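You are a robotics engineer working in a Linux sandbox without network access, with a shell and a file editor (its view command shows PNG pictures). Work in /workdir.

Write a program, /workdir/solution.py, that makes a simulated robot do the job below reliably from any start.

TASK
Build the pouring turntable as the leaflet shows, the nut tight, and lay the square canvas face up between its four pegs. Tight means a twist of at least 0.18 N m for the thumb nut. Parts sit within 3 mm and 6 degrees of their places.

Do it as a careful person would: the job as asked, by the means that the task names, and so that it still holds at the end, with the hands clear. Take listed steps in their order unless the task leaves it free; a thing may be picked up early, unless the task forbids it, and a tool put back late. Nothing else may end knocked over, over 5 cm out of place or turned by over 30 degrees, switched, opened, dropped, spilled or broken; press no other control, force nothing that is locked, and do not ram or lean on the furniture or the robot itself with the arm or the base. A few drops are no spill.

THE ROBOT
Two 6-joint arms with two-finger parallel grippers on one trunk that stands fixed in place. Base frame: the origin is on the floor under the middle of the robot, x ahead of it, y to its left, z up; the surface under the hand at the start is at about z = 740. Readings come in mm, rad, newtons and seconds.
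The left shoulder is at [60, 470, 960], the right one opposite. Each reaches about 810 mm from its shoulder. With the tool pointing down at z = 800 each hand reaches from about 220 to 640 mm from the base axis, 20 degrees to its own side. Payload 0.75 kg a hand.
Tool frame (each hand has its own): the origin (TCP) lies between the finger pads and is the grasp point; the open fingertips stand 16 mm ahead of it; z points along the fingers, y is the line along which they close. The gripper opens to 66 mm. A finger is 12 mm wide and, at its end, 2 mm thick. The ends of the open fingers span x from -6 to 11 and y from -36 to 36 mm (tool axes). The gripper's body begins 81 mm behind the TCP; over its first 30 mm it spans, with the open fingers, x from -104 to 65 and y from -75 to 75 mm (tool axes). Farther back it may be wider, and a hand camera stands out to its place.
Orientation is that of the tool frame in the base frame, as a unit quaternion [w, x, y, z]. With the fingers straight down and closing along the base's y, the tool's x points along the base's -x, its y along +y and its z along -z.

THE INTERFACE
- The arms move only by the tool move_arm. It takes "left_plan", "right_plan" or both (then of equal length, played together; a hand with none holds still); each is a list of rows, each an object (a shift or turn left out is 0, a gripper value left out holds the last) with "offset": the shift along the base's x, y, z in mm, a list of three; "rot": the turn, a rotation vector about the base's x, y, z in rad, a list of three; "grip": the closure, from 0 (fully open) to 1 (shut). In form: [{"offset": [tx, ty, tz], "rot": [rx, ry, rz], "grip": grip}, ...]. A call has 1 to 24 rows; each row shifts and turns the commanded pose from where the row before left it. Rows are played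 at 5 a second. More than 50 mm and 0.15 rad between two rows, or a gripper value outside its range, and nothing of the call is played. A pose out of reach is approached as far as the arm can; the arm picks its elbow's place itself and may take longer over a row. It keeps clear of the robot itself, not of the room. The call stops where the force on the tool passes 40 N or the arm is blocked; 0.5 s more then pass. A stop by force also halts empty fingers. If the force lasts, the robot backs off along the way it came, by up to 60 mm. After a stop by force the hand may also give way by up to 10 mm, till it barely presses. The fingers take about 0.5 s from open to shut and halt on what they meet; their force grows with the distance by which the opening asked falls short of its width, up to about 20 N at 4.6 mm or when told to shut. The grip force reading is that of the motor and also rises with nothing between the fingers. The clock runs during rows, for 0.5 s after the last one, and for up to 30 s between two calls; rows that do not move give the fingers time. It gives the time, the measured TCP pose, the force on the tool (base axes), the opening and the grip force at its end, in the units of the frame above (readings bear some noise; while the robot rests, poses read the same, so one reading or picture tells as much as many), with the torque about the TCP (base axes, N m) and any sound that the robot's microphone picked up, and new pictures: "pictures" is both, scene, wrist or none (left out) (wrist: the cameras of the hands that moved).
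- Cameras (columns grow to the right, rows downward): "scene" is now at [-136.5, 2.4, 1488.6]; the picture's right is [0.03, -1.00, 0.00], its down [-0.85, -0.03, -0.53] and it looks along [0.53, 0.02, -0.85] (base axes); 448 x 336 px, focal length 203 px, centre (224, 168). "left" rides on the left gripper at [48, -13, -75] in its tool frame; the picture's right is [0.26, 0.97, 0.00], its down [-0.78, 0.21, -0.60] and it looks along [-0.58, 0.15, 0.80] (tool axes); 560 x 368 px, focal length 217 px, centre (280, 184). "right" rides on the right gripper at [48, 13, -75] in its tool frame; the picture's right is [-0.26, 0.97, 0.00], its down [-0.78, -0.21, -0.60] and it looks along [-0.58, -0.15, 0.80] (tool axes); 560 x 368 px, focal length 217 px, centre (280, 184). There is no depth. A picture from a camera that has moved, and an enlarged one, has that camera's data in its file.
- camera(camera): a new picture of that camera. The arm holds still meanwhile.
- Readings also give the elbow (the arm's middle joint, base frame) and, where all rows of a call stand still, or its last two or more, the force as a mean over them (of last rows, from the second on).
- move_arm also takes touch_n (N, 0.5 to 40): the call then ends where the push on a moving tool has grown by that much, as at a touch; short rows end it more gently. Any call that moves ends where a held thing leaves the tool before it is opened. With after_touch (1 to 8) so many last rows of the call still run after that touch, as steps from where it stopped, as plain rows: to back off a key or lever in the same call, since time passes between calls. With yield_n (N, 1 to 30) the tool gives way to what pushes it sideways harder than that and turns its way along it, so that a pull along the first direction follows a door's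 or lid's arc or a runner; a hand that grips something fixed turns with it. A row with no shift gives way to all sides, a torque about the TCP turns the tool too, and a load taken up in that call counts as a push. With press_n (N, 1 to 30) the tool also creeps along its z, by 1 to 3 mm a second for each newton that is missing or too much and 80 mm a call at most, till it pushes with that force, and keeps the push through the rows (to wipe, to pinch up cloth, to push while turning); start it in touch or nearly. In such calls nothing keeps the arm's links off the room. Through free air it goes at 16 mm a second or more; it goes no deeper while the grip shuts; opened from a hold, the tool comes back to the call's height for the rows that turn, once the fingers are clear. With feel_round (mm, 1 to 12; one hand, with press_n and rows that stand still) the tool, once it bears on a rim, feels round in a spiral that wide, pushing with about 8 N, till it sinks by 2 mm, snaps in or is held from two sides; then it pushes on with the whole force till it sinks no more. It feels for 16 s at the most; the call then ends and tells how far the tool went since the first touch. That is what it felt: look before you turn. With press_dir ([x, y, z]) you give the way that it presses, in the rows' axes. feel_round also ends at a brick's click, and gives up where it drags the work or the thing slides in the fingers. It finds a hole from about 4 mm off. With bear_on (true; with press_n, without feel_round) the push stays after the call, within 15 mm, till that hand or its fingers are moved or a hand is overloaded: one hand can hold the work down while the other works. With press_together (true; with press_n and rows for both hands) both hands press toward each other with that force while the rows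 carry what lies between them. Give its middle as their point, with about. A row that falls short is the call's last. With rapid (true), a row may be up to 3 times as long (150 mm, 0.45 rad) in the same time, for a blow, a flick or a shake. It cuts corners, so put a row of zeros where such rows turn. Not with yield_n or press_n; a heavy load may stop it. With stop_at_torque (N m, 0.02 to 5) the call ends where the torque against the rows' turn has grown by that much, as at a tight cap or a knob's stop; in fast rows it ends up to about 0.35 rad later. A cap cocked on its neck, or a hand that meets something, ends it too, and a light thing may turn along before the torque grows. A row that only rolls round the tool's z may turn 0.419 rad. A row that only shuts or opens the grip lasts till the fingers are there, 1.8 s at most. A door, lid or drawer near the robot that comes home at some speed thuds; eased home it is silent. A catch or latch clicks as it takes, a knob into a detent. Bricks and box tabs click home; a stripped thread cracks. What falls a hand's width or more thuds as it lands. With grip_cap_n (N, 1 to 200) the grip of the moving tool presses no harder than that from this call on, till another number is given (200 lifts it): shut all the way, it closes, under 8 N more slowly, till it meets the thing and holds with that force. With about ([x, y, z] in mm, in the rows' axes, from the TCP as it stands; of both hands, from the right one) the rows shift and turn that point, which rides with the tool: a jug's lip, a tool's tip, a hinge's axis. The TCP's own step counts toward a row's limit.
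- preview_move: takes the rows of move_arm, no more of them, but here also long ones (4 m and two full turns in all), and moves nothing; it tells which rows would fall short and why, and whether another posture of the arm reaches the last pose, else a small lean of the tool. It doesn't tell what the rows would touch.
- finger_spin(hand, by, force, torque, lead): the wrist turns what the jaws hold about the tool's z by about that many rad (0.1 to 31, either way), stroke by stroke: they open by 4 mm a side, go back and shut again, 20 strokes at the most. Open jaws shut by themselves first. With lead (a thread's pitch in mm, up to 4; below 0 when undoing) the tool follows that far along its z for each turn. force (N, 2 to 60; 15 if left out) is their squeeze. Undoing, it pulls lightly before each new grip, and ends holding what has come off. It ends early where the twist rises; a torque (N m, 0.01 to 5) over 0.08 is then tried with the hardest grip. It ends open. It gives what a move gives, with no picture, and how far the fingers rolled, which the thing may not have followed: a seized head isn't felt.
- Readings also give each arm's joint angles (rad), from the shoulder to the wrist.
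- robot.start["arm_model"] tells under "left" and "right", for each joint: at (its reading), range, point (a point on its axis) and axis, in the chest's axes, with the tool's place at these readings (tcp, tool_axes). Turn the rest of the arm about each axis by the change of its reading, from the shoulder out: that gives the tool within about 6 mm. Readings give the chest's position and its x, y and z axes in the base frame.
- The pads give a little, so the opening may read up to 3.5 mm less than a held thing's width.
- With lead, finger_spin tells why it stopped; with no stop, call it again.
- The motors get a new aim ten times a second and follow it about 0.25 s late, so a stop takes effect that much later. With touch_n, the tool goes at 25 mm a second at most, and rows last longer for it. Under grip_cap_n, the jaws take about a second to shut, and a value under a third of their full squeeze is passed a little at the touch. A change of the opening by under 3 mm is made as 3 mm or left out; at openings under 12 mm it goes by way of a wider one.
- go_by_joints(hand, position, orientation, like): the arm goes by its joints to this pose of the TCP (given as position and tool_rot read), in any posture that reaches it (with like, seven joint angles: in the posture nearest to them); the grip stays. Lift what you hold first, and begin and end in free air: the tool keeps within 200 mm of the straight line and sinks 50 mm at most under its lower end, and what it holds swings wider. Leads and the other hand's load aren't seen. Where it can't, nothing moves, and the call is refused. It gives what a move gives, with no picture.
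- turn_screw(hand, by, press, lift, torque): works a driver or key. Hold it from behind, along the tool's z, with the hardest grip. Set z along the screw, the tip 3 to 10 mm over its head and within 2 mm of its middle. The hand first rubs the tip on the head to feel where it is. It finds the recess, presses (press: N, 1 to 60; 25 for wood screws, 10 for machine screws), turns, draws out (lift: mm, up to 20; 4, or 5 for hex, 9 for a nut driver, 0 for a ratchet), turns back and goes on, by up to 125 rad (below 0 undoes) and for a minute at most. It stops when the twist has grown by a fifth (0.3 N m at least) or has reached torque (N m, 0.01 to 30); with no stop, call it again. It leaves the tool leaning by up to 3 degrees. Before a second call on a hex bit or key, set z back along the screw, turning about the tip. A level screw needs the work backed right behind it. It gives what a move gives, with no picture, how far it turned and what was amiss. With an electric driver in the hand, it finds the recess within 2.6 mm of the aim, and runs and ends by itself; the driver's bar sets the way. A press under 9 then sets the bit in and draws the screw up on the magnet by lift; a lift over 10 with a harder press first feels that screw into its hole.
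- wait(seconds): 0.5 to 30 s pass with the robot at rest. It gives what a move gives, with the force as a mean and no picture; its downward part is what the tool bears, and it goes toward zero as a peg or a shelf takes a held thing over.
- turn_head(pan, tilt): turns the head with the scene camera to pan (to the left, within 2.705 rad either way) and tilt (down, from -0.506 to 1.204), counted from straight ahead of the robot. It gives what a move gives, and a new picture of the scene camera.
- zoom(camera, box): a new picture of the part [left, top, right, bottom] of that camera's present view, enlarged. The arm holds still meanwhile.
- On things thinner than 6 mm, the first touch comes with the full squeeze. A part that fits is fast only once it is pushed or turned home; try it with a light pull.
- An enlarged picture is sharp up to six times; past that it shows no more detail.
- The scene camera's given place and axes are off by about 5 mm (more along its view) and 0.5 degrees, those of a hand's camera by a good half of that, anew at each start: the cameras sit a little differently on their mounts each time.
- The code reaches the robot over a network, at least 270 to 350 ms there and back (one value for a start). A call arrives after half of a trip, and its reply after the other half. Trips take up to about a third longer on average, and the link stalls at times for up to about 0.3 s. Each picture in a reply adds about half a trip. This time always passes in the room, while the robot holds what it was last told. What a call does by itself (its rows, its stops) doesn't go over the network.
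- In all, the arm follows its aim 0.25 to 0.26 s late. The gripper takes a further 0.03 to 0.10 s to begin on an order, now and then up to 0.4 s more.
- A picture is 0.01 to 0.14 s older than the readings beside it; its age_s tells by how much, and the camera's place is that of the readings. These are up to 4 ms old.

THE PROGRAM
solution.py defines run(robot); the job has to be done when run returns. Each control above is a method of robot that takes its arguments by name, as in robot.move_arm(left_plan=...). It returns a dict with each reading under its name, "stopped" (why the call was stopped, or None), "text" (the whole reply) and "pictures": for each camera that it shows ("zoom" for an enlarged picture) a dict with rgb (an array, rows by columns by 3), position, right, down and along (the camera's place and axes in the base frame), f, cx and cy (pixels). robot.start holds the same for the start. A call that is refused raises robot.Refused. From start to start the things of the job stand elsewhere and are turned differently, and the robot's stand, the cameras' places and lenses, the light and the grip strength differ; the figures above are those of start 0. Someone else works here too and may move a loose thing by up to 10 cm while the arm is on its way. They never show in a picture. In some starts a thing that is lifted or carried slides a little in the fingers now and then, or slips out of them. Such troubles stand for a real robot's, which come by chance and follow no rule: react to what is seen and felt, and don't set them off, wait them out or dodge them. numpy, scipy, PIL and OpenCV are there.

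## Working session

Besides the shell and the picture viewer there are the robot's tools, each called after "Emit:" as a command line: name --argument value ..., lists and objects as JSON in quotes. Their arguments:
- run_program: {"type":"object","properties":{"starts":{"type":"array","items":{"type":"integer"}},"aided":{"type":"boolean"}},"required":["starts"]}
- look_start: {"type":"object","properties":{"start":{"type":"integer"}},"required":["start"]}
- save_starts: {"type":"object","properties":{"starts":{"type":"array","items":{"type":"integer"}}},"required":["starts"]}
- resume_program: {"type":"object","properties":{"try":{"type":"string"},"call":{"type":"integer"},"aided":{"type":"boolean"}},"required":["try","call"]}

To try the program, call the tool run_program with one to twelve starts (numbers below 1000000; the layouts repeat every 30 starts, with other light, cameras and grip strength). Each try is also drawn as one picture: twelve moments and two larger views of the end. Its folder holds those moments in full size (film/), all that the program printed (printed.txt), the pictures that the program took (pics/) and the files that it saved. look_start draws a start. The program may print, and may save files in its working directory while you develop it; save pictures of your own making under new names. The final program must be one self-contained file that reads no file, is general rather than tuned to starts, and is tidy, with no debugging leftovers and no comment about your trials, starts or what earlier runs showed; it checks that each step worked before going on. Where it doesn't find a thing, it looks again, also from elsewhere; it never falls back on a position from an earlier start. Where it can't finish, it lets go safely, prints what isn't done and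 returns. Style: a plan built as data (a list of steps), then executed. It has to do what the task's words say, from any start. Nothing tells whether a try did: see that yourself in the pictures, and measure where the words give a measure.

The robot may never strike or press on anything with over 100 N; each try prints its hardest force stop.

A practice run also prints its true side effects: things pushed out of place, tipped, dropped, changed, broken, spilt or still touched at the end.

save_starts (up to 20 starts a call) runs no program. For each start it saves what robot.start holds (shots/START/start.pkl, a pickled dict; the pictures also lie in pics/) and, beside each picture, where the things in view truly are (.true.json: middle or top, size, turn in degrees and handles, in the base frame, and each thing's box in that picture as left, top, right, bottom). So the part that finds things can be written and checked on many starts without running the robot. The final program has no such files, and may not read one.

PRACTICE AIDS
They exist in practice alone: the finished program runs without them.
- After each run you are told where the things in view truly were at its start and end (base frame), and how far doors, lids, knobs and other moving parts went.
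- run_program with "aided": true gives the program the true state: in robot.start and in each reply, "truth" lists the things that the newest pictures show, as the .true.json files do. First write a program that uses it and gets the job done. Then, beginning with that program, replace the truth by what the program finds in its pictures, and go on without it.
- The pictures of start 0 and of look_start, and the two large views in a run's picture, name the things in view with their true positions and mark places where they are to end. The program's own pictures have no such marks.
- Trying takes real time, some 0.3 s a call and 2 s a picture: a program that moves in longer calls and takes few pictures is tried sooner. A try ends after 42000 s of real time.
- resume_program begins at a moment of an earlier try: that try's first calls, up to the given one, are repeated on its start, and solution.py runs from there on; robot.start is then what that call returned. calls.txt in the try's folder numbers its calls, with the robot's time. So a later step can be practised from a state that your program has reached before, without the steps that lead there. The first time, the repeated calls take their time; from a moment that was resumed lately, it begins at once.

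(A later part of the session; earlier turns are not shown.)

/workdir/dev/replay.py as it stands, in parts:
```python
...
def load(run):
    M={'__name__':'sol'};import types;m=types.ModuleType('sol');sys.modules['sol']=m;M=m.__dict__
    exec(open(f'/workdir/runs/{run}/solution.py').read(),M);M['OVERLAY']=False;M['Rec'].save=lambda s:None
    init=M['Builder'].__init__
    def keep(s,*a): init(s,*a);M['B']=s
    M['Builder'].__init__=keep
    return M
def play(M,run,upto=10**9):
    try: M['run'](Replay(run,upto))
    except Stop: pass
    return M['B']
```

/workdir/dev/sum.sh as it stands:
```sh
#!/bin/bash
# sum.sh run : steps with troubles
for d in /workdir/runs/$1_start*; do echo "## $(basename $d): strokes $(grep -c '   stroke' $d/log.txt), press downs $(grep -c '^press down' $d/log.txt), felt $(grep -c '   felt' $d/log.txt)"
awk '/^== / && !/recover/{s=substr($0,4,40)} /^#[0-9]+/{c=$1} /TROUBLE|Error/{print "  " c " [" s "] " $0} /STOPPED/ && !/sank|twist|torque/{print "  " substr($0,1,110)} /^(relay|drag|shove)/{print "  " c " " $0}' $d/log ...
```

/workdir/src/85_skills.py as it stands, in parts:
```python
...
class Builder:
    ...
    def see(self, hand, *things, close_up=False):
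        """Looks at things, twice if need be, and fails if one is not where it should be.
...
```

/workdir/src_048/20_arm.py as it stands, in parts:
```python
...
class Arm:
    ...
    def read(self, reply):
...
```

Emit:
run_program --starts '[16,19,35,36,39,40,42,43]' --aided true

```text
start 16: the program ran to its end; ended at 459 s after 294 calls; force stops 0; side effects: spin washer is still touched; picture: runs/051_start16/film.png
truly, at the start (base frame, mm): spindle foot middle [438.0, 41.0, 771.0], turned 113.0 degrees; thrust bearing middle [310.0, 199.0, 745.0], turned -71.0 degrees; turntable hub middle [263.0, 110.0, 765.0], turned 96.0 degrees; blue cross arm middle [301.0, -158.0, 747.0], turned -89.0 degrees; pink cross arm middle [234.0, -163.0, 747.0], turned -89.0 degrees; canvas peg middle [358.0, -104.0, 763.0], turned -87.0 degrees; canvas peg middle [361.0, -159.0, 763.0], turned -87.0 degrees; canvas peg middle [364.0, -214.0, 763.0], turned -87.0 degrees; canvas peg middle [237.0, -364.0, 759.0], turned 98.0 degrees; square blank canvas middle [439.0, 270.0, 788.0], turned -102.0 degrees; thumb nut middle [509.0, -191.0, 753.0], turned -84.0 degrees; peg block middle [362.0, -186.0, 748.0], turned -87.0 degrees; washer board middle [507.0, -166.0, 748.0], turned -84.0 degrees; canvas stand block middle [439.0, 270.0, 760.0], turned -102.0 degrees
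truly, at the end (base frame, mm): spindle foot middle [281.0, 37.0, 771.0], turned 107.0 degrees; turntable hub middle [281.0, 37.0, 806.0], turned 162.0 degrees; blue cross arm middle [282.0, 38.0, 816.0], turned 115.0 degrees; pink cross arm middle [282.0, 37.0, 820.0], turned -155.0 degrees; steel washer middle [280.0, 35.0, 910.0], turned -24.0 degrees; canvas peg middle [358.0, -104.0, 763.0], turned -87.0 degrees; canvas peg middle [361.0, -159.0, 763.0], turned -87.0 degrees; canvas peg middle [364.0, -214.0, 763.0], turned -87.0 degrees; canvas peg middle [237.0, -364.0, 759.0], turned 98.0 degrees; square blank canvas middle [439.0, 270.0, 788.0], turned -102.0 degrees; thumb nut middle [509.0, -191.0, 753.0], turned -84.0 degrees; peg block middle [362.0, -186.0, 748.0], turned -87.0 degrees; canvas stand block middle [439.0, 270.0, 760.0], turned -102.0 degrees; washer board middle [507.0, -167.0, 748.0], turned -84.0 degrees; leaflet middle [678.0, 57.0, 873.0], turned -96.0 degrees
Trying to put the blue arm on the stud: the blue arm is not where it should be.
Trying to put the blue arm on the stud: the blue arm is not where it should be.
Trying to put the washer on the stud: the hub is not where it should be.
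Trying to put the washer on the stud: the hub is not where it should be.
Trying to put the washer on the stud: there is no place to put the washer down.
Trying to put the washer on the stud: there is no place to put the washer down.
Trying to put the washer on the stud: there is no place to put the washer down.
Trying to put the washer on the stud: there is no place to put the washer down.
Not done: put the washer on the stud; set the thumb nut on the stud; screw the thumb nut tight; put a peg into the first hole of the blue arm; put a peg into the second hole of the blue arm; put a peg into the first hole of the pink arm; put a peg into the second hole of the pink arm; lay the canvas between the pegs
cpu 39

start 19: the program ran to its end; ended at 1066 s after 671 calls; force stops 0; side effects: none; picture: runs/051_start19/film.png
truly, at the start (base frame, mm): spindle foot middle [501.0, 25.0, 771.0], turned 91.0 degrees; thrust bearing middle [372.0, -14.0, 745.0], turned 75.0 degrees; turntable hub middle [252.0, 189.0, 765.0], turned -109.0 degrees; blue cross arm middle [328.0, -197.0, 747.0], turned -90.0 degrees; pink cross arm middle [272.0, -233.0, 747.0], turned -88.0 degrees; canvas peg middle [403.0, -206.0, 763.0], turned -94.0 degrees; canvas peg middle [400.0, -261.0, 763.0], turned -94.0 degrees; canvas peg middle [396.0, -315.0, 763.0], turned -94.0 degrees; canvas peg middle [393.0, -370.0, 763.0], turned -94.0 degrees; square blank canvas middle [502.0, 241.0, 788.0], turned -115.0 degrees; thumb nut middle [497.0, -233.0, 753.0], turned -77.0 degrees; peg block middle [398.0, -288.0, 748.0], turned -94.0 degrees; washer board middle [514.0, -191.0, 748.0], turned -100.0 degrees; canvas stand block middle [502.0, 241.0, 760.0],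 turned -115.0 degrees; leaflet middle [757.0, 111.0, 873.0], turned -79.0 degrees
truly, at the end (base frame, mm): spindle foot middle [370.0, 9.0, 771.0], turned 88.0 degrees; thrust bearing middle [370.0, 9.0, 775.0], turned 68.0 degrees; turntable hub middle [370.0, 9.0, 806.0], turned -174.0 degrees; blue cross arm middle [370.0, 10.0, 816.0], turned 24.0 degrees; pink cross arm middle [370.0, 10.0, 816.0], turned -65.0 degrees; canvas peg middle [444.0, 43.0, 830.0], turned -23.0 degrees; canvas peg middle [404.0, -65.0, 830.0], turned -68.0 degrees; canvas peg middle [295.0, -25.0, 830.0], turned -55.0 degrees; canvas peg middle [335.0, 84.0, 830.0], turned 108.0 degrees; square blank canvas middle [370.0, 10.0, 844.0], turned -155.0 degrees; peg block middle [397.0, -291.0, 748.0], turned -95.0 degrees; canvas stand block middle [502.0, 241.0, 760.0], turned -115.0 degrees; washer board middle [514.0, -193.0, 748.0], turned -100.0 degrees
The nut is tight at 0.26 N m.
The turntable is built and the canvas lies on it.
cpu 36

start 35: the program ran to its end; ended at 1046 s after 677 calls; force stops 0; side effects: none; picture: runs/051_start35/film.png
truly, at the start (base frame, mm): spindle foot middle [354.0, 31.0, 771.0], turned -78.0 degrees; thrust bearing middle [236.0, 296.0, 745.0], turned 44.0 degrees; turntable hub middle [216.0, 142.0, 765.0], turned -173.0 degrees; blue cross arm middle [262.0, -210.0, 747.0], turned 89.0 degrees; steel washer middle [497.0, -104.0, 757.0], turned -92.0 degrees; canvas peg middle [362.0, -115.0, 763.0], turned -103.0 degrees; canvas peg middle [349.0, -168.0, 763.0], turned -103.0 degrees; canvas peg middle [337.0, -222.0, 763.0], turned -103.0 degrees; canvas peg middle [324.0, -275.0, 763.0], turned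 -103.0 degrees; square blank canvas middle [391.0, 306.0, 788.0], turned -104.0 degrees; thumb nut middle [495.0, -159.0, 753.0], turned -92.0 degrees; peg block middle [343.0, -195.0, 748.0], turned -103.0 degrees; washer board middle [496.0, -134.0, 748.0], turned -92.0 degrees; leaflet middle [684.0, 45.0, 873.0], turned -83.0 degrees
truly, at the end (base frame, mm): spindle foot middle [354.0, 31.0, 771.0], turned -78.0 degrees; thrust bearing middle [353.0, 31.0, 775.0], turned -177.0 degrees; turntable hub middle [354.0, 31.0, 806.0], turned 161.0 degrees; blue cross arm middle [354.0, 32.0, 816.0], turned -152.0 degrees; pink cross arm middle [354.0, 32.0, 816.0], turned 119.0 degrees; steel washer middle [354.0, 32.0, 824.0], turned -56.0 degrees; canvas peg middle [314.0, 103.0, 830.0], turned -104.0 degrees; canvas peg middle [282.0, -7.0, 830.0], turned -119.0 degrees; canvas peg middle [393.0, -40.0, 830.0], turned -30.0 degrees; canvas peg middle [426.0, 70.0, 830.0], turned 138.0 degrees; square blank canvas middle [354.0, 32.0, 844.0], turned -152.0 degrees; canvas stand block middle [391.0, 306.0, 760.0], turned -104.0 degrees; peg block middle [341.0, -198.0, 748.0], turned -103.0 degrees; washer board middle [496.0, -134.0, 748.0], turned -92.0 degrees
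The nut is tight at 0.26 N m.
The turntable is built and the canvas lies on it.
cpu 42

start 36: the program ran to its end; ended at 1099 s after 694 calls; force stops 0; side effects: none; picture: runs/051_start36/film.png
truly, at the start (base frame, mm): spindle foot middle [361.0, 10.0, 771.0], turned -86.0 degrees; thrust bearing middle [285.0, 332.0, 745.0], turned -14.0 degrees; turntable hub middle [230.0, 147.0, 765.0], turned 124.0 degrees; blue cross arm middle [269.0, -239.0, 747.0], turned -86.0 degrees; steel washer middle [443.0, -156.0, 757.0], turned -91.0 degrees; canvas peg middle [349.0, -132.0, 763.0], turned -86.0 degrees; canvas peg middle [352.0, -187.0, 763.0], turned -86.0 degrees; canvas peg middle [355.0, -242.0, 763.0], turned -86.0 degrees; canvas peg middle [440.0, -373.0, 759.0], turned 158.0 degrees; square blank canvas middle [393.0, 249.0, 788.0], turned -79.0 degrees; thumb nut middle [442.0, -211.0, 753.0], turned -91.0 degrees; peg block middle [354.0, -215.0, 748.0], turned -86.0 degrees; washer board middle [442.0, -186.0, 748.0], turned -91.0 degrees; leaflet middle [627.0, 54.0, 873.0], turned -100.0 degrees; canvas stand block middle [393.0, 249.0, 760.0], turned -79.0 degrees
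truly, at the end (base frame, mm): spindle foot middle [361.0, 11.0, 771.0], turned -86.0 degrees; thrust bearing middle [361.0, 11.0, 775.0], turned 138.0 degrees; turntable hub middle [361.0, 10.0, 806.0], turned 41.0 degrees; blue cross arm middle [361.0, 12.0, 816.0], turned 27.0 degrees; pink cross arm middle [361.0, 12.0, 816.0], turned -63.0 degrees; canvas peg middle [288.0, -26.0, 830.0], turned -59.0 degrees; canvas peg middle [324.0, 84.0, 830.0], turned 164.0 degrees; canvas peg middle [398.0, -62.0, 830.0], turned 0.0 degrees; canvas peg middle [434.0, 48.0, 830.0], turned -84.0 degrees; square blank canvas middle [361.0, 12.0, 844.0], turned -63.0 degrees; canvas stand block middle [393.0, 250.0, 760.0], turned -79.0 degrees; peg block middle [351.0, -219.0, 748.0], turned -85.0 degrees; washer board middle [447.0, -190.0, 748.0], turned -91.0 degrees
The nut is tight at 0.30 N m.
The turntable is built and the canvas lies on it.
cpu 45

start 39: the program ran to its end; ended at 451 s after 275 calls; force stops 0; side effects: none; picture: runs/051_start39/film.png
truly, at the start (base frame, mm): spindle foot middle [462.0, 21.0, 771.0], turned 62.0 degrees; thrust bearing middle [404.0, 161.0, 745.0], turned -53.0 degrees; turntable hub middle [309.0, 249.0, 765.0], turned 4.0 degrees; blue cross arm middle [313.0, -167.0, 747.0], turned -89.0 degrees; pink cross arm middle [259.0, -175.0, 747.0], turned -92.0 degrees; steel washer middle [542.0, -134.0, 757.0], turned -89.0 degrees; canvas peg middle [415.0, -133.0, 763.0], turned -95.0 degrees; canvas peg middle [410.0, -187.0, 763.0], turned -95.0 degrees; canvas peg middle [404.0, -242.0, 763.0], turned -95.0 degrees; canvas peg middle [458.0, -371.0, 759.0], turned -109.0 degrees; square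 blank canvas middle [463.0, 273.0, 788.0], turned -113.0 degrees; thumb nut middle [543.0, -203.0, 753.0], turned -44.0 degrees; peg block middle [407.0, -215.0, 748.0], turned -95.0 degrees; washer board middle [542.0, -164.0, 748.0], turned -89.0 degrees
truly, at the end (base frame, mm): spindle foot middle [309.0, 32.0, 771.0], turned 62.0 degrees; turntable hub middle [309.0, 31.0, 806.0], turned -67.0 degrees; blue cross arm middle [309.0, 31.0, 816.0], turned 26.0 degrees; pink cross arm middle [315.0, -139.0, 747.0], turned -130.0 degrees; steel washer middle [542.0, -134.0, 757.0], turned -89.0 degrees; canvas peg middle [415.0, -133.0, 763.0], turned -95.0 degrees; canvas peg middle [410.0, -187.0, 763.0], turned -95.0 degrees; canvas peg middle [404.0, -242.0, 763.0], turned -95.0 degrees; canvas peg middle [458.0, -371.0, 759.0], turned -109.0 degrees; square blank canvas middle [463.0, 273.0, 788.0], turned -113.0 degrees; thumb nut middle [543.0, -203.0, 753.0], turned -44.0 degrees; peg block middle [407.0, -215.0, 748.0], turned -95.0 degrees; washer board middle [542.0, -164.0, 748.0], turned -89.0 degrees
Trying to put the pink arm across it: the right hand was stopped: stopped in row 4 (right hand): the held thing left the tool; the commanded pose is now the measured one.
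Trying to put the pink arm across it: the right hand was stopped: stopped in row 12 (right hand): the held thing left the tool; the commanded pose is now the measured one.
Trying to put the pink arm across it: the pink arm is not between the fingers.
Trying to put the pink arm across it: the pink arm is not between the fingers.
Trying to put the pink arm across it: the pink arm is not between the fingers.
Trying to put the pink arm across it: the pink arm is not between the fingers.
Not done: put the pink arm across it; put the washer on the stud; set the thumb nut on the stud; screw the thumb nut tight; put a peg into the first hole of the blue arm; put a peg into the second hole of the blue arm; put a peg into the first hole of the pink arm; put a peg into the second hole of the pink arm; lay the canvas between the pegs
cpu 26

start 40: the program ran to its end; ended at 292 s after 185 calls; force stops 0; side effects: none; picture: runs/051_start40/film.png
truly, at the start (base frame, mm): spindle foot middle [516.0, 2.0, 771.0], turned -48.0 degrees; thrust bearing middle [381.0, 270.0, 745.0], turned -156.0 degrees; turntable hub middle [328.0, 35.0, 765.0], turned -145.0 degrees; blue cross arm middle [393.0, -247.0, 747.0], turned -91.0 degrees; pink cross arm middle [297.0, -256.0, 747.0], turned -86.0 degrees; canvas peg middle [452.0, -139.0, 763.0], turned -92.0 degrees; canvas peg middle [450.0, -194.0, 763.0], turned -92.0 degrees; canvas peg middle [448.0, -249.0, 763.0], turned -92.0 degrees; canvas peg middle [441.0, -377.0, 754.0], turned -16.0 degrees; square blank canvas middle [523.0, 239.0, 788.0], turned -69.0 degrees; thumb nut middle [529.0, -250.0, 753.0], turned -101.0 degrees; peg block middle [449.0, -222.0, 748.0], turned -92.0 degrees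; washer board middle [534.0, -225.0, 748.0], turned -101.0 degrees; canvas stand block middle [523.0, 239.0, 760.0], turned -69.0 degrees
truly, at the end (base frame, mm): spindle foot middle [354.0, -21.0, 771.0], turned -46.0 degrees; turntable hub middle [354.0, -21.0, 806.0], turned -60.0 degrees; blue cross arm middle [392.0, -103.0, 747.0], turned -156.0 degrees; pink cross arm middle [297.0, -256.0, 747.0], turned -86.0 degrees; steel washer middle [539.0, -196.0, 757.0], turned -101.0 degrees; canvas peg middle [452.0, -139.0, 763.0], turned -92.0 degrees; canvas peg middle [450.0, -194.0, 763.0], turned -92.0 degrees; canvas peg middle [448.0, -249.0, 763.0], turned -92.0 degrees; canvas peg middle [441.0, -377.0, 754.0], turned -16.0 degrees; square blank canvas middle [523.0, 239.0, 788.0], turned -69.0 degrees; thumb nut middle [529.0, -250.0, 753.0], turned -101.0 degrees; peg block middle [449.0, -222.0, 748.0], turned -92.0 degrees; canvas stand block middle [523.0, 239.0, 760.0], turned -69.0 degrees; washer board middle [534.0, -225.0, 748.0], turned -101.0 degrees
Trying to put the blue arm on the stud: the right hand was stopped: stopped in row 22 (right hand): the held thing left the tool; the commanded pose is now the measured one.
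Trying to put the blue arm on the stud: the blue arm cannot be brought to its place.
Trying to put the blue arm on the stud: the blue arm cannot be brought to its place.
Trying to put the blue arm on the stud: the blue arm cannot be brought to its place.
Trying to put the blue arm on the stud: the blue arm cannot be brought to its place.
Trying to put the blue arm on the stud: the blue arm cannot be brought to its place.
Not done: put the blue arm on the stud; put the pink arm across it; put the washer on the stud; set the thumb nut on the stud; screw the thumb nut tight; put a peg into the first hole of the blue arm; put a peg into the second hole of the blue arm; put a peg into the first hole of the pink arm; put a peg into the second hole of the pink arm; lay the canvas between the pegs
cpu 31

start 42: the program ran to its end; ended at 1602 s after 931 calls; force stops 0; side effects: none; picture: runs/051_start42/film.png
truly, at the start (base frame, mm): spindle foot middle [400.0, 47.0, 771.0], turned -21.0 degrees; thrust bearing middle [457.0, 222.0, 745.0], turned -163.0 degrees; turntable hub middle [304.0, 372.0, 765.0], turned -102.0 degrees; blue cross arm middle [369.0, -205.0, 747.0], turned -86.0 degrees; pink cross arm middle [306.0, -162.0, 747.0], turned -93.0 degrees; steel washer middle [549.0, -68.0, 757.0], turned -76.0 degrees; canvas peg middle [432.0, -90.0, 763.0], turned -86.0 degrees; canvas peg middle [436.0, -145.0, 763.0], turned -86.0 degrees; canvas peg middle [439.0, -200.0, 763.0], turned -86.0 degrees; canvas peg middle [538.0, -274.0, 759.0], turned 168.0 degrees; square blank canvas middle [570.0, 248.0, 788.0], turned -109.0 degrees; thumb nut middle [536.0, -126.0, 753.0], turned 87.0 degrees; peg block middle [437.0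, -173.0, 748.0], turned -86.0 degrees; washer board middle [556.0, -98.0, 748.0], turned -76.0 degrees
truly, at the end (base frame, mm): spindle foot middle [285.0, 36.0, 771.0], turned -25.0 degrees; thrust bearing middle [285.0, 36.0, 775.0], turned 86.0 degrees; turntable hub middle [285.0, 36.0, 806.0], turned 0.0 degrees; blue cross arm middle [286.0, 36.0, 816.0], turned 27.0 degrees; pink cross arm middle [286.0, 36.0, 816.0], turned -63.0 degrees; canvas peg middle [248.0, 109.0, 830.0], turned -28.0 degrees; canvas peg middle [213.0, -1.0, 830.0], turned -89.0 degrees; canvas peg middle [324.0, -37.0, 830.0], turned -58.0 degrees; canvas peg middle [359.0, 74.0, 830.0], turned 167.0 degrees; square blank canvas middle [286.0, 37.0, 844.0], turned -152.0 degrees; peg block middle [435.0, -178.0, 748.0], turned -85.0 degrees; canvas stand block middle [573.0, 244.0, 760.0], turned -108.0 degrees
Trying to put the pink arm across it: the pink arm did not stay in its place.
Trying to put the pink arm across it: no pink arm is to be found.
Trying to put the washer on the stud: the right hand does not get to the washer.
The nut is tight at 0.31 N m.
The turntable is built and the canvas lies on it.
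cpu 91

start 43: the program ran to its end; ended at 1116 s after 700 calls; force stops 0; side effects: none; picture: runs/051_start43/film.png
truly, at the start (base frame, mm): spindle foot middle [465.0, 104.0, 771.0], turned 169.0 degrees; turntable hub middle [285.0, 133.0, 765.0], turned 19.0 degrees; blue cross arm middle [287.0, -177.0, 747.0], turned -88.0 degrees; pink cross arm middle [204.0, -212.0, 747.0], turned -92.0 degrees; steel washer middle [469.0, -90.0, 757.0], turned -113.0 degrees; canvas peg middle [355.0, -42.0, 763.0], turned -88.0 degrees; canvas peg middle [356.0, -97.0, 763.0], turned -88.0 degrees; canvas peg middle [358.0, -152.0, 763.0], turned -88.0 degrees; canvas peg middle [320.0, -403.0, 759.0], turned -130.0 degrees; square blank canvas middle [422.0, 315.0, 788.0], turned -88.0 degrees; thumb nut middle [435.0, -151.0, 753.0], turned 164.0 degrees; peg block middle [357.0, -124.0, 748.0], turned -88.0 degrees; washer board middle [457.0, -118.0, 748.0], turned -113.0 degrees; canvas stand block middle [422.0, 315.0, 760.0], turned -88.0 degrees; leaflet middle [668.0, 5.0, 873.0], turned -88.0 degrees
truly, at the end (base frame, mm): spindle foot middle [293.0, 71.0, 771.0], turned 168.0 degrees; thrust bearing middle [293.0, 71.0, 775.0], turned -112.0 degrees; turntable hub middle [293.0, 71.0, 806.0], turned -67.0 degrees; blue cross arm middle [293.0, 72.0, 816.0], turned 22.0 degrees; pink cross arm middle [293.0, 72.0, 816.0], turned 112.0 degrees; canvas peg middle [262.0, 148.0, 830.0], turned 56.0 degrees; canvas peg middle [217.0, 42.0, 830.0], turned -112.0 degrees; canvas peg middle [324.0, -4.0, 830.0], turned -67.0 degrees; canvas peg middle [369.0, 103.0, 830.0], turned 7.0 degrees; square blank canvas middle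 [294.0, 73.0, 844.0], turned -158.0 degrees; canvas stand block middle [422.0, 315.0, 760.0], turned -88.0 degrees; peg block middle [355.0, -126.0, 748.0], turned -88.0 degrees; washer board middle [456.0, -119.0, 748.0], turned -113.0 degrees
Trying to put the hub on the spindle: the left hand was stopped: stopped in row 5 (left hand): the held thing left the tool; the commanded pose is now the measured one.
The nut is tight at 0.27 N m.
The turntable is built and the canvas lies on it.
cpu 52
```

```bash
cd /workdir; cp -r src src_051; dev/sum.sh 051; cat dev/lg.sh; echo; dev/lg.sh 051_start16 "== put the blue arm" 170 | head -80
```

```text
## 051_start16: strokes 0, press downs 0, felt 1
  #103 shove left [-148.27   -2.3     0.  ]
  #140 [put the blue arm on the stud blue arm] !! TROUBLE the blue arm is not where it should be
  #151 [put the blue arm on the stud blue arm] !! TROUBLE the blue arm is not where it should be
  #192 drag right [27.18  0.    0.  ]
  #272 [put the washer on the stud washer] !! TROUBLE the hub is not where it should be
  #283 [put the washer on the stud washer] !! TROUBLE the hub is not where it should be
  #283 [put the washer on the stud washer] !! TROUBLE there is no place to put the washer down
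## 051_start19: strokes 7, press downs 0, felt 1
  #107 shove left [-133.83  -19.67    0.  ]
## 051_start35: strokes 7, press downs 0, felt 2
  #139 drag right [69.67 25.    0.  ]
## 051_start36: strokes 7, press downs 0, felt 1
  #159 drag right [64.25  0.    0.  ]
## 051_start39: strokes 0, press downs 0, felt 1
  #104 shove left [-152.26   11.51    0.  ]
  #175 STOPPED stopped in row 4 (right hand): the held thing left the tool; the commanded pose is now the measur
  #175 [put the pink arm across it pink arm] !! TROUBLE the right hand was stopped: stopped in row 4 (right hand): the held thing left the tool; the commanded pose is now the measured one
  #196 STOPPED stopped in row 12 (right hand): the held thing left the tool; the commanded pose is now the measu
  #196 [put the pink arm across it pink arm] !! TROUBLE the right hand was stopped: stopped in row 12 (right hand): the held thing left the tool; the commanded pose is now the measured one
  #210 [put the pink arm across it pink arm] !! TROUBLE the pink arm is not between the fingers
  #229 [put the pink arm across it pink arm] !! TROUBLE the pink arm is not between the fingers
  #248 [put the pink arm across it pink arm] !! TROUBLE the pink arm is not between the fingers
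  #266 [put the pink arm across it pink arm] !! TROUBLE the pink arm is not between the fingers
## 051_start40: strokes 0, press downs 0, felt 0
  #114 shove left [-140.33  -13.01    0.  ]
  #151 STOPPED stopped in row 22 (right hand): the held thing left the tool; the commanded pose is now the measu
  #151 [put the blue arm on the stud blue arm] !! TROUBLE the right hand was stopped: stopped in row 22 (right hand): the held thing left the tool; the commanded pose is now the measured one
  #159 [put the blue arm on the stud blue arm] !! TROUBLE the blue arm cannot be brought to its place
  #165 [put the blue arm on the stud blue arm] !! TROUBLE the blue arm cannot be brought to its place
  #171 [put the blue arm on the stud blue arm] !! TROUBLE the blue arm cannot be brought to its place
  #177 [put the blue arm on the stud blue arm] !! TROUBLE the blue arm cannot be brought to its place
  #183 [put the blue arm on the stud blue arm] !! TROUBLE the blue arm cannot be brought to its place
## 051_start42: strokes 7, press downs 0, felt 0
  #103 shove left [-109.07   -6.32    0.  ]
  #226 [put the pink arm across it pink arm] !! TROUBLE the pink arm did not stay in its place
  #325 [put the pink arm across it pink arm] !! TROUBLE no pink arm is to be found
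  #444 [put the washer on the stud washer] !! TROUBLE the right hand does not get to the washer
## 051_start43: strokes 7, press downs 0, felt 1
  #74 STOPPED stopped in row 5 (left hand): the held thing left the tool; the commanded pose is now the measured
  #74 [put the hub on the spindle hub] !! TROUBLE the left hand was stopped: stopped in row 5 (left hand): the held thing left the tool; the commanded pose is now the measured one
  #124 shove left [-175.67  -32.89    0.  ]
  #188 drag right [57.81  0.    0.  ]
#!/bin/bash
# lg.sh run [from-pattern] [width]
sed -n "/${2:-== put the thrust}/,\$p" /workdir/runs/$1/log.txt | grep -v "^  File\|^     *[~^]\|^    [a-zA-Z]\|Traceback" | sed 's/stopped in row //; s/; the commanded pose is now the measured one//; s/, or is held from two sides//' | cut -c1-${3:-230}

== put the blue arm on the stud blue arm
move blue arm right 1.13 lean 0.15
#139 pic31 right: foot 0.54/1.0(0.8,1.4,0.2), *blue arm! 0.06/0.7(6.0,59.3,-0.0)
#140 pic32 right: foot 0.45/0.1(0.7,1.5,0.2), *blue arm! 0.05/1.0(8.9,92.2,-0.0)
  merit 0.57 tilt 0
  discover blue arm [ 294. -213.  740.] (2.5,34.9,-0.1)
!! TROUBLE the blue arm is not where it should be
== recover
#148 pic36 scene: foot 0.72/0.8(0.8,1.4,0.3)
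#148 pic36 scene: foot 0.70/1.1(1.0,1.2,0.3)
#148 pic36 scene: 
== put the blue arm on the stud blue arm
move blue arm right 1.15 lean 0.15
#150 pic37 right: foot 0.52/1.1(1.0,0.8,0.2), *blue arm! 0.10/2.3(3.2,34.1,-0.1)
#151 pic38 right: *blue arm! 0.05/2.4(3.2,34.0,-0.1)
  merit 0.66 tilt 0
  discover blue arm [ 292. -246.  740.] (-0.2,1.7,-0.2)
!! TROUBLE the blue arm is not where it should be
== recover
#159 pic42 scene: foot 0.72/0.7(1.1,0.7,0.2)
#159 pic42 scene: foot 0.70/1.1(1.2,0.7,0.2)
#159 pic42 scene: 
== put the blue arm on the stud blue arm
move blue arm right 1.25 lean 0.15
#161 pic43 right: foot 0.58/0.8(1.2,0.6,0.2), *blue arm 0.79/0.7(0.2,1.6,-0.2)
#164 pic44 right: *blue arm 0.77/2.0(0.2,1.3,-0.3)
   left [-0.36  0.2   1.51]
#174 pic45 right: *foot 0.75/1.8(1.2,0.2,0.2), *hub 0.47/0.7(0.2,1.1,0.5), *blue arm 0.79/1.4(0.5,0.4,-0.9)
#176 pic46 right: *foot 0.76/0.6(1.8,1.1,0.3), *hub 0.45/1.0(0.8,1.9,0.6), *blue arm 0.79/0.5(1.1,0.9,0.4)
   lower 1 | 23.9 e0.4 F3 | 20.4 e0.5 F4 | 17.9 e0.6 F3 | 13.4 e0.6 F4 | 8.2 e0.6 F2 | 3.5 e0.5 F3 | -0.4 e0.3 F3
#187 pic47 right: *foot 0.81/2.5(1.7,0.8,0.2), *hub 0.59/0.5(0.7,0.7,0.5), *blue arm 0.81/0.4(0.8,0.5,-0.8)
   miss [0.43 0.63 0.22]
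#191 pic48 right: *foot 0.81/1.2(1.6,0.6,0.1), *hub 0.62/0.9(1.5,0.5,0.4)
#192 pic49 right: foot 0.78/1.2(1.6,0.4,0.1), *blue arm 0.81/0.5(1.4,0.2,-1.4)
   gauge blue arm [0.81 0.81 0.81 0.64 0.48 0.46 0.42 0.43 0.42] [ 0.17  0.31 -1.67] (1.4,-0.1,-1.7)
== put the pink arm across it pink arm
drag right [27.18  0.    0.  ]
#195 pic50 right: *pink arm 0.82/1.6(1.2,1.8,-0.0)
#199 pic51 right: *pink arm 0.81/1.9(1.5,1.8,-0.0)
   left [-0.16 -0.09 -0.11]
#206 pic52 right: foot 0.46/0.6(1.8,1.0,0.0), *pink arm 0.84/0.8(0.8,1.1,-0.1)
move pink arm right 1.3 lean 0.0
#209 pic53 right: foot 0.55/0.7(1.6,1.3,0.2), *pink arm 0.83/1.1(0.6,1.1,-0.1)
#213 pic54 right: foot! 0.47/1.4(1.4,1.2,0.3), *pink arm 0.82/1.3(0.4,0.9,-0.2)
   left [ 0.51 -0.34 -0.12]
#221 pic55 right: *foot 0.69/0.6(1.5,1.1,0.3), *blue arm 0.71/1.5(1.3,0.9,-0.1), *pink arm 0.77/1.0(1.0,1.1,-0.3)
#224 pic56 right: *foot 0.72/1.0(1.5,1.0,0.3), *blue arm 0.73/1.3(1.4,0.8,-0.1), *pink arm 0.79/0.2(0.5,1.4,-0.1)
   lower 1 | 16.9 e1.0 F2 | 15.2 e0.9 F2 | 14.3 e1.0 F3 | 11.9 e1.0 F3 | 6.5 e1.1 F4 | 6.5 e1.1 F5
#234 pic57 right: *foot 0.75/0.2(1.6,1.0,0.3), *blue arm 0.75/1.6(0.5,0.9,-0.1), *pink arm 0.79/0.6(0.8,1.0,-0.5)
   miss [-0.18 -1.11  6.56]
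#240 pic58 right: *foot 0.74/0.5(1.6,1.0,0.3), *blue arm 0.77/1.5(0.6,1.1,-0.1)
#241 pic59 right: foot 0.65/1.0(1.5,0.9,0.2), *pink arm 0.74/1.2(1.5,1.6,-1.8)
   gauge pink arm [0.73 0.73 0.73 0.72 0.72 0.65] [ 0.14 -0.41  2.79] (0.9,1.8,-1.3)
#245 pic60 right: pink arm! 0.79/6.8, *foot 0.69/0.6(1.6,0.9,0.2), *blue arm 0.87/0.6(0.7,1.1,-0.1)
#246 pic61 right: foot 0.55/1.1(1.5,0.8,0.2), *pink arm 0.41/2.1(2.1,-0.2,-0.6)
   gauge pink arm [0.38 0.38 0.   0.   0.   0.   0.   0.   0.   0.   0.   0.  ] [ 0.04  0.15 -0.67] (0.5,2.2,-4.9)
== put the washer on the stud washer
move washer right 0.56 lean 0.15
#249 pic62 right: washer board 0.86/3.2, *washer 0.76/0.7(2.1,0.7,0.1)
#253 pic63 right: *washer 0.84/0.6(2.2,0.7,0.2)
   left [0.27 0.29 2.46]
#259 pic64 right: *washer 0.81/0.9(2.1,0.6,0.2)
   left [-0.52  0.26  0.21]
#271 pic65 right: *foot 0.37/1.5(1.7,1.0,-0.3), *hub! 0.17/1.3(1.7,1.6,-0.1), *washer 0.70/1.1(0.8,2.0,-1.0)
#272 pic66 right: *foot 0.46/0.5(1.8,1.0,-0.2), *hub! 0.20/0.6(1.8,1.6,-0.0), *washer 0.72/0.3(0.9,2.0,-0.8)
!! TROUBLE the hub is not where it should be
== recover
#280 pic70 scene: foot 0.65/0.7(1.9,1.0,-0.2)
#280 pic70 scene: foot 0.54/0.8(2.0,1.0,-0.2), hub! 0.30/0.6
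#280 pic70 scene: 
== put the washer on the stud washer
#282 pic71 right: blue arm 0.62/3.1, *foot! 0.28/1.9(2.0,1.2,-0.2), *hub! 0.28/1.6(2.0,1.6,0.0), *washer 0.89/0.5(0.5,1.4,1.1)
#283 pic72 right: *foot 0.35/1.3(2.0,1.2,-0.2), *hub! 0.28/0.6(2.1,1.6,0.0), *washer 0.89/0.1(0.6,1.6,0.9)
!! TROUBLE the hub is not where it should be
== recover
!! TROUBLE there is no place to put the washer down
== recover
!! TROUBLE there is no place to put the washer down
== recover
!! TROUBLE there is no place to put the washer down
```

```bash
cd /workdir; dev/lg.sh 051_start39 "== put the pink arm" 150 | grep -v scene | head -42; dev/lg.sh 051_start40 "== put the blue arm" 150 | grep -v scene | head -14; cat > dev/truth.py <<'E'
import sys,pickle
log=pickle.load(open(f'runs/{sys.argv[1]}/log.pkl','rb'));last=None
for i,(n,k,r) in enumerate(log):
    t=r.get('truth')
    if t and r.get('pictures') and int(sys.argv[3])<=i<=int(sys.argv[4]):
        t=t.get('things',t) if isinstance(t,dict) else t
        x=[([round(c) for c in a['centre']],a['yaw'],a.get('tilt')) for a in t if sys.argv[2] in a['name']]
        if x and x!=last: print(i,x);last=x
E
python3 dev/truth.py 051_start39 pink 0 999; python3 dev/truth.py 051_start40 blue 0 999; python3 dev/truth.py 051_start16 pink 215 260;  python3 dev/truth.py 051_start42 pink 190 400
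```

```text
== put the pink arm across it pink arm
move pink arm right 0.66 lean 0.0
#166 pic38 right: foot 0.65/1.2(0.4,-2.0,0.5), *pink arm 0.83/0.8(-1.3,-1.6,-0.2)
#170 pic39 right: foot 0.59/0.8(0.4,-2.0,0.5), *pink arm 0.81/0.7(-1.3,-1.5,-0.2)
   left [-0.34  0.19 -0.45]
#175 STOPPED 4 (right hand): the held thing left the tool
!! TROUBLE the right hand was stopped: 4 (right hand): the held thing left the tool
== recover
  merit 0.83 tilt 0
  discover pink arm [ 263. -171.  740.] (-0.8,-1.2,0.0)
== put the pink arm across it pink arm
move pink arm right 0.68 lean 0.15
#186 pic44 right: foot 0.59/1.4(0.8,-1.6,0.5), *pink arm 0.84/0.3(-0.8,-1.4,-0.0)
#190 pic45 right: foot 0.48/1.1(0.8,-1.7,0.6), *pink arm 0.81/0.8(-0.9,-1.3,-0.1)
   left [ 0.15 -0.67 -0.01]
#196 STOPPED 12 (right hand): the held thing left the tool
!! TROUBLE the right hand was stopped: 12 (right hand): the held thing left the tool
== recover
  merit 0.72 tilt 0
  discover pink arm [ 314. -141.  740.] (-0.9,-1.7,0.0)
== put the pink arm across it pink arm
move pink arm right 0.64 lean 0.15
#206 pic50 right: *pink arm 0.76/1.1(-1.5,-2.7,0.2)
#210 pic51 right: *pink arm 0.72/1.4(-1.5,-2.7,0.2)
   left [ 0.12 -0.07  0.58]
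!! TROUBLE the pink arm is not between the fingers
== recover
== put the pink arm across it pink arm
move pink arm right 2.14 lean 0.6
#225 pic56 right: *pink arm 0.77/1.8(-0.9,-2.2,0.1)
#229 pic57 right: *pink arm 0.75/1.4(-0.9,-2.1,0.1)
   left [-0.18 -0.04 -0.71]
!! TROUBLE the pink arm is not between the fingers
== recover
== put the pink arm across it pink arm
move pink arm right 2.12 lean 0.3
#244 pic62 right: *pink arm 0.72/0.9(-0.9,-2.1,0.1)
#248 pic63 right: *pink arm 0.69/1.3(-0.7,-2.1,0.1)
   left [ 0.21 -0.62 -0.35]
!! TROUBLE the pink arm is not between the fingers
== recover
== put the pink arm across it pink arm
== put the blue arm on the stud blue arm
move blue arm right 1.0 lean 0.0
#142 pic31 right: foot 0.60/0.5(-4.7,0.7,0.4), *blue arm 0.84/1.0(-4.7,0.3,-0.2)
#145 pic32 right: foot 0.60/1.0(-4.6,0.8,0.4), *blue arm 0.81/1.0(-4.6,0.4,-0.3)
   left [ 0.11 -0.51 -0.4 ]
#151 STOPPED 22 (right hand): the held thing left the tool
!! TROUBLE the right hand was stopped: 22 (right hand): the held thing left the tool
== recover
  discover leaflet None 
  merit 0.8 tilt 0
  discover blue arm [ 387. -102.  740.] (-4.7,0.5,-0.0)
== put the blue arm on the stud blue arm
!! TROUBLE the blue arm cannot be brought to its place
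== recover
0 [([259, -175, 747], -92.0, 0)]
180 [([264, -170, 747], -94.0, 0)]
200 [([315, -139, 747], -130.0, 180)]
0 [([393, -247, 747], -91.0, 0)]
156 [([392, -103, 747], -156.0, 0)]
221 [([280, 38, 866], -155.0, 2)]
224 [([283, 38, 842], -155.0, 0)]
234 [([282, 37, 823], -156.0, 1)]
240 [([282, 37, 820], -155.0, 13)]
194 [([283, 36, 862], -62.0, 1)]
197 [([286, 34, 841], -62.0, 1)]
215 [([286, 35, 823], -63.0, 1)]
221 [([286, 36, 820], -62.0, 11)]
```

```bash
cd /workdir; for d in runs/0[2-5]*_start*; do [ -f $d/log.txt ] && awk -v d=${d#runs/} '/^== / && !/recover/{s=substr($0,4,40)} /STOPPED.*left the tool/{print d, $1, s, $6}' $d/log.txt; done | cut -c1-90; ls -d runs/0[2-5]*_start* | wc -l; cat runs/051*/log.txt | grep "   left" | tr -d '[]' | awk '{print $4}' | sort -n | awk '{a[NR]=$1} END{for(i=0;i<=10;i++) printf "%s ", a[int(1+(NR-1)*i/10)]; print NR}'
```

```text
030_start3 #40 put the thrust bearing on the spindle be 5
033_start4 #257 screw the thumb nut tight nut 4
033_start4 #277 screw the thumb nut tight nut 5
034_start4 #584 screw the thumb nut tight nut 19
034_start4 #603 screw the thumb nut tight nut 10
034_start4 #620 screw the thumb nut tight nut 17
038_start0 #624 screw the thumb nut tight nut 9
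038_start0 #640 screw the thumb nut tight nut 11
038_start1 #528 screw the thumb nut tight nut 17
038_start1 #622 screw the thumb nut tight nut 11
038_start1 #688 screw the thumb nut tight nut 7
038_start2 #572 screw the thumb nut tight nut 8
038_start2 #580 screw the thumb nut tight nut 10
038_start5 #508 screw the thumb nut tight nut 12
040_start2 #35  1
040_start2 #55  3
041_start2 #77  3
041_start2 #95  2
042_start9 #237 set the thumb nut on the stud nut 5
042_start9 #261 set the thumb nut on the stud nut 5
047_start18 #178 put the pink arm across it pink arm 18
051_start39 #175 put the pink arm across it pink arm 4
051_start39 #196 put the pink arm across it pink arm 12
051_start40 #151 put the blue arm on the stud blue arm 22
051_start43 #74 put the hub on the spindle hub 5
74
-0.9 -0.6 -0.37 -0.12 0.01 0.32 0.53 0.84 1.4 1.88 3.81 103
```

```bash
cd /workdir; cat > dev/inhand.py <<'E'
exec(open('/workdir/dev/replay.py').read())
for run in sys.argv[1:]:
    M=load(run);see=M['Builder'].see;out=[];last={}
    def hook(s,hand,*things,**k):
        pre={h:h.held.local for h in s.bench.hands if h.held in things}
        r=see(s,hand,*things,**k)
        for h,L in pre.items():
            P=M['pose'](t=M['PAD']);inv=M['inverse']
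            d=M['to_twist'](inv(P)@h.held.local@inv(L)@P)
            if abs(d[2])>1.5 or abs(d[0])>2 or abs(d[4])>0.05: out.append(f"#{M['REC'].log.__len__()-1} {h.held.name} x{d[0]:.1f} z{d[2]:.1f} r{d[4]:.2f}")
        return r
    M['Builder'].see=hook
    os.chdir('/tmp');play(M,run);print(run,'; '.join(out),flush=True)
E
(python3 dev/inhand.py 051_start39 051_start40 051_start43 051_start19 | grep -v "^The\|^Try\|^cpu\|^Not" > /tmp/a.txt &  python3 dev/inhand.py 051_start16 051_start35 051_start36 051_start42 | grep -v "^The\|^Try\|^cpu\|^Not" > /tmp/b.txt; wait); cat /tmp/a.txt /tmp/b.txt
```

```text
051_start39 
051_start40 
051_start43 #249 washer x-2.2 z-0.5 r0.01; #678 canvas x1.3 z2.6 r-0.03
051_start19 #205 pink arm x0.5 z-0.7 r0.13; #645 canvas x1.6 z2.7 r-0.02
051_start16 
051_start35 #651 canvas x2.6 z6.6 r-0.00
051_start36 #667 canvas x0.4 z10.3 r0.00
CRASH AssertionError((864, 'zoom', 'move_arm'))
051_start42 #828 peg x2.3 z2.6 r0.01
```

```bash
cd /workdir; ls runs/051_start39 runs/051_start40 | grep state | tr '\n' ' '; cat dev/ckpt.py; dev/lg.sh 051_start42 "== put the washer" 150 | head -12; cat runs/051*/log.txt | grep "entered" | cut -c1-80 | head -24 | paste - -; grep -h "   stroke" runs/051_start19/log.txt | cut -c1-160
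```

```text
state_0_0.pkl state_104_3.pkl state_124_4.pkl state_163_5.pkl state_183_5.pkl state_203_5.pkl state_223_5.pkl state_242_5.pkl state_24_1.pkl state_260_5.pkl state_65_2.pkl state_0_0.pkl state_114_3.pkl state_138_4.pkl state_159_4.pkl state_165_4.pkl state_171_4.pkl state_177_4.pkl state_183_4.pkl state_24_1.pkl state_62_2.pkl 
# ---- checkpoints
def _ckpt_classes(): return {v:k for k,v in globals().items() if isinstance(v,type) and v.__module__==Builder.__module__}
def ckpt_save(builder,file):
    classes=_ckpt_classes();shapes={id(v):k for k,v in SHAPES.items()}
    class P(_pickle.Pickler):
        def persistent_id(s,o):
            if o is builder.robot: return ('robot','')
            if isinstance(o,type) and o in classes: return ('cls',classes[o])
            if id(o) in shapes: return ('shape',shapes[id(o)])
            if isinstance(o,np.ndarray) and o.size>300000: return ('none','')
            if isinstance(o,View) and o is getattr(builder.bench,'view',None): return ('none','')
    with open(file,'wb') as f: P(f).dump(builder)
def ckpt_load(robot,file):
    class U(_pickle.Unpickler):
        def persistent_load(s,p): return {'robot':lambda:robot,'cls':lambda:globals()[p[1]],'shape':lambda:SHAPES[p[1]],'none':lambda:None}[p[0]]()
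    with open(file,'rb') as f: return U(f).load()
CKPT_DIR='.';CALL0=0
_carry_out=Step.carry_out
def carry_out(self,builder):
    ckpt_save(builder,f'{CKPT_DIR}/state_{CALL0+len(REC.log)-1}_{PLAN0.index(self)}.pkl');_carry_out(self,builder)
PLAN0=[type('I',(),{'s':s,'__eq__':lambda a,b:a.s is b})() for s in PLAN]
Step.carry_out=carry_out
== put the washer on the stud washer
move washer right 1.6 lean 0.45
#433 pic134 right: *washer 0.84/0.5(-0.1,-0.4,-0.0)
#437 pic135 right: *washer 0.84/0.5(-0.1,-0.4,-0.0)
   left [0.28 0.62 2.22]
#444 pic136 right: *washer 0.84/0.4(-0.1,-0.4,0.0)
   left [1.38 1.61 3.69]
!! TROUBLE the right hand does not get to the washer
== recover
#462 pic140 scene: foot 0.66/0.6(-0.3,-0.6,0.8)
#462 pic140 scene: foot 0.67/1.1(-0.3,-0.5,0.8)
#462 pic140 scene: 
   entered [-0.87  0.34  7.55] tilt 0.08 rotor 0.079	   entered [-0.72 -0.33  5.19] tilt 0.06 rotor 0.048
   entered [-0.06  0.69  4.26] tilt 0.04 rotor 0.048	   entered [ 0.11 -0.02  4.42] tilt 0.05 rotor 0.039
   entered [0.17 0.71 3.93] tilt 0.06 rotor 0.052	   entered [-0.54 -0.04  6.81] tilt 0.08 rotor 0.068
   entered [ 0.09 -0.04  7.34] tilt 0.09 rotor 0.059	   entered [-0.07  0.31  4.47] tilt 0.08 rotor 0.055
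   entered [-1.98 -0.81 10.35] tilt 0.08 rotor 0.073	   entered [-0.86 -0.34  6.66] tilt 0.08 rotor 0.077
   entered [-0.96 -0.43  5.54] tilt 0.06 rotor 0.051	   entered [-0.41  0.23  5.85] tilt 0.08 rotor 0.063
   entered [ 0.42 -0.75  6.88] tilt 0.06 rotor 0.063	   entered [ 0.37 -0.42  5.25] tilt 0.09 rotor 0.070
   entered [-0.52  0.04  4.99] tilt 0.08 rotor 0.066	   entered [-0.02  0.33  5.77] tilt 0.06 rotor 0.063
   entered [0.16 0.48 5.53] tilt 0.03 rotor 0.048	   entered [-0.59 -0.14  4.57] tilt 0.08 rotor 0.056
   entered [-0.52 -0.27  1.93] tilt 0.06 rotor 0.045	   entered [-0.12 -0.17  8.57] tilt 0.05 rotor 0.047
   entered [-0.14  0.44  6.27] tilt 0.05 rotor 0.042	
   stroke 24.2 tool [362.85   6.43 848.14] | 0.06 g24.2 z846.4
   stroke 24.2 tool [363.1    6.49 846.5 ] | 0.07 g24.2 z845.3
   stroke 24.2 tool [363.44   5.73 844.9 ] | 0.02 g24.2 z843.6
   stroke 24.2 tool [362.72   6.34 844.47] | 0.07 g24.2 z844.4 | 0.03 g24.2 z844.4 | 0.07 g24.2 z844.4 | 0.05 g24.2 z844.7 | 0.06 g24.2 z844.6 | 0.11 g24.2 z844
   stroke 24.2 tool [362.9    6.44 841.39] | 0.06 g24.2 z841.7 | 0.08 g24.2 z841.5 | 0.07 g24.2 z841.6 | 0.06 g24.2 z842.0 | 0.01 g24.2 z841.8 | 0.03 g24.2 z842
   stroke 24.5 tool [363.4    5.33 841.94] | 0.05 g24.5 z841.9 | 0.02 g24.2 z842.1 | 0.07 g24.2 z842.1 | 0.05 g24.2 z842.0 | 0.04 g24.2 z842.0 | 0.07 g24.2 z841
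   stroke 24.5 tool [363.36   6.38 842.4 ] | 0.04 g24.5 z842.4 | 0.05 g24.5 z842.4 | 0.06 g24.2 z842.3 | 0.13 g24.2 z842.3 | 0.18 g24.2 z842.4 | 0.25 g24.2 z842
```

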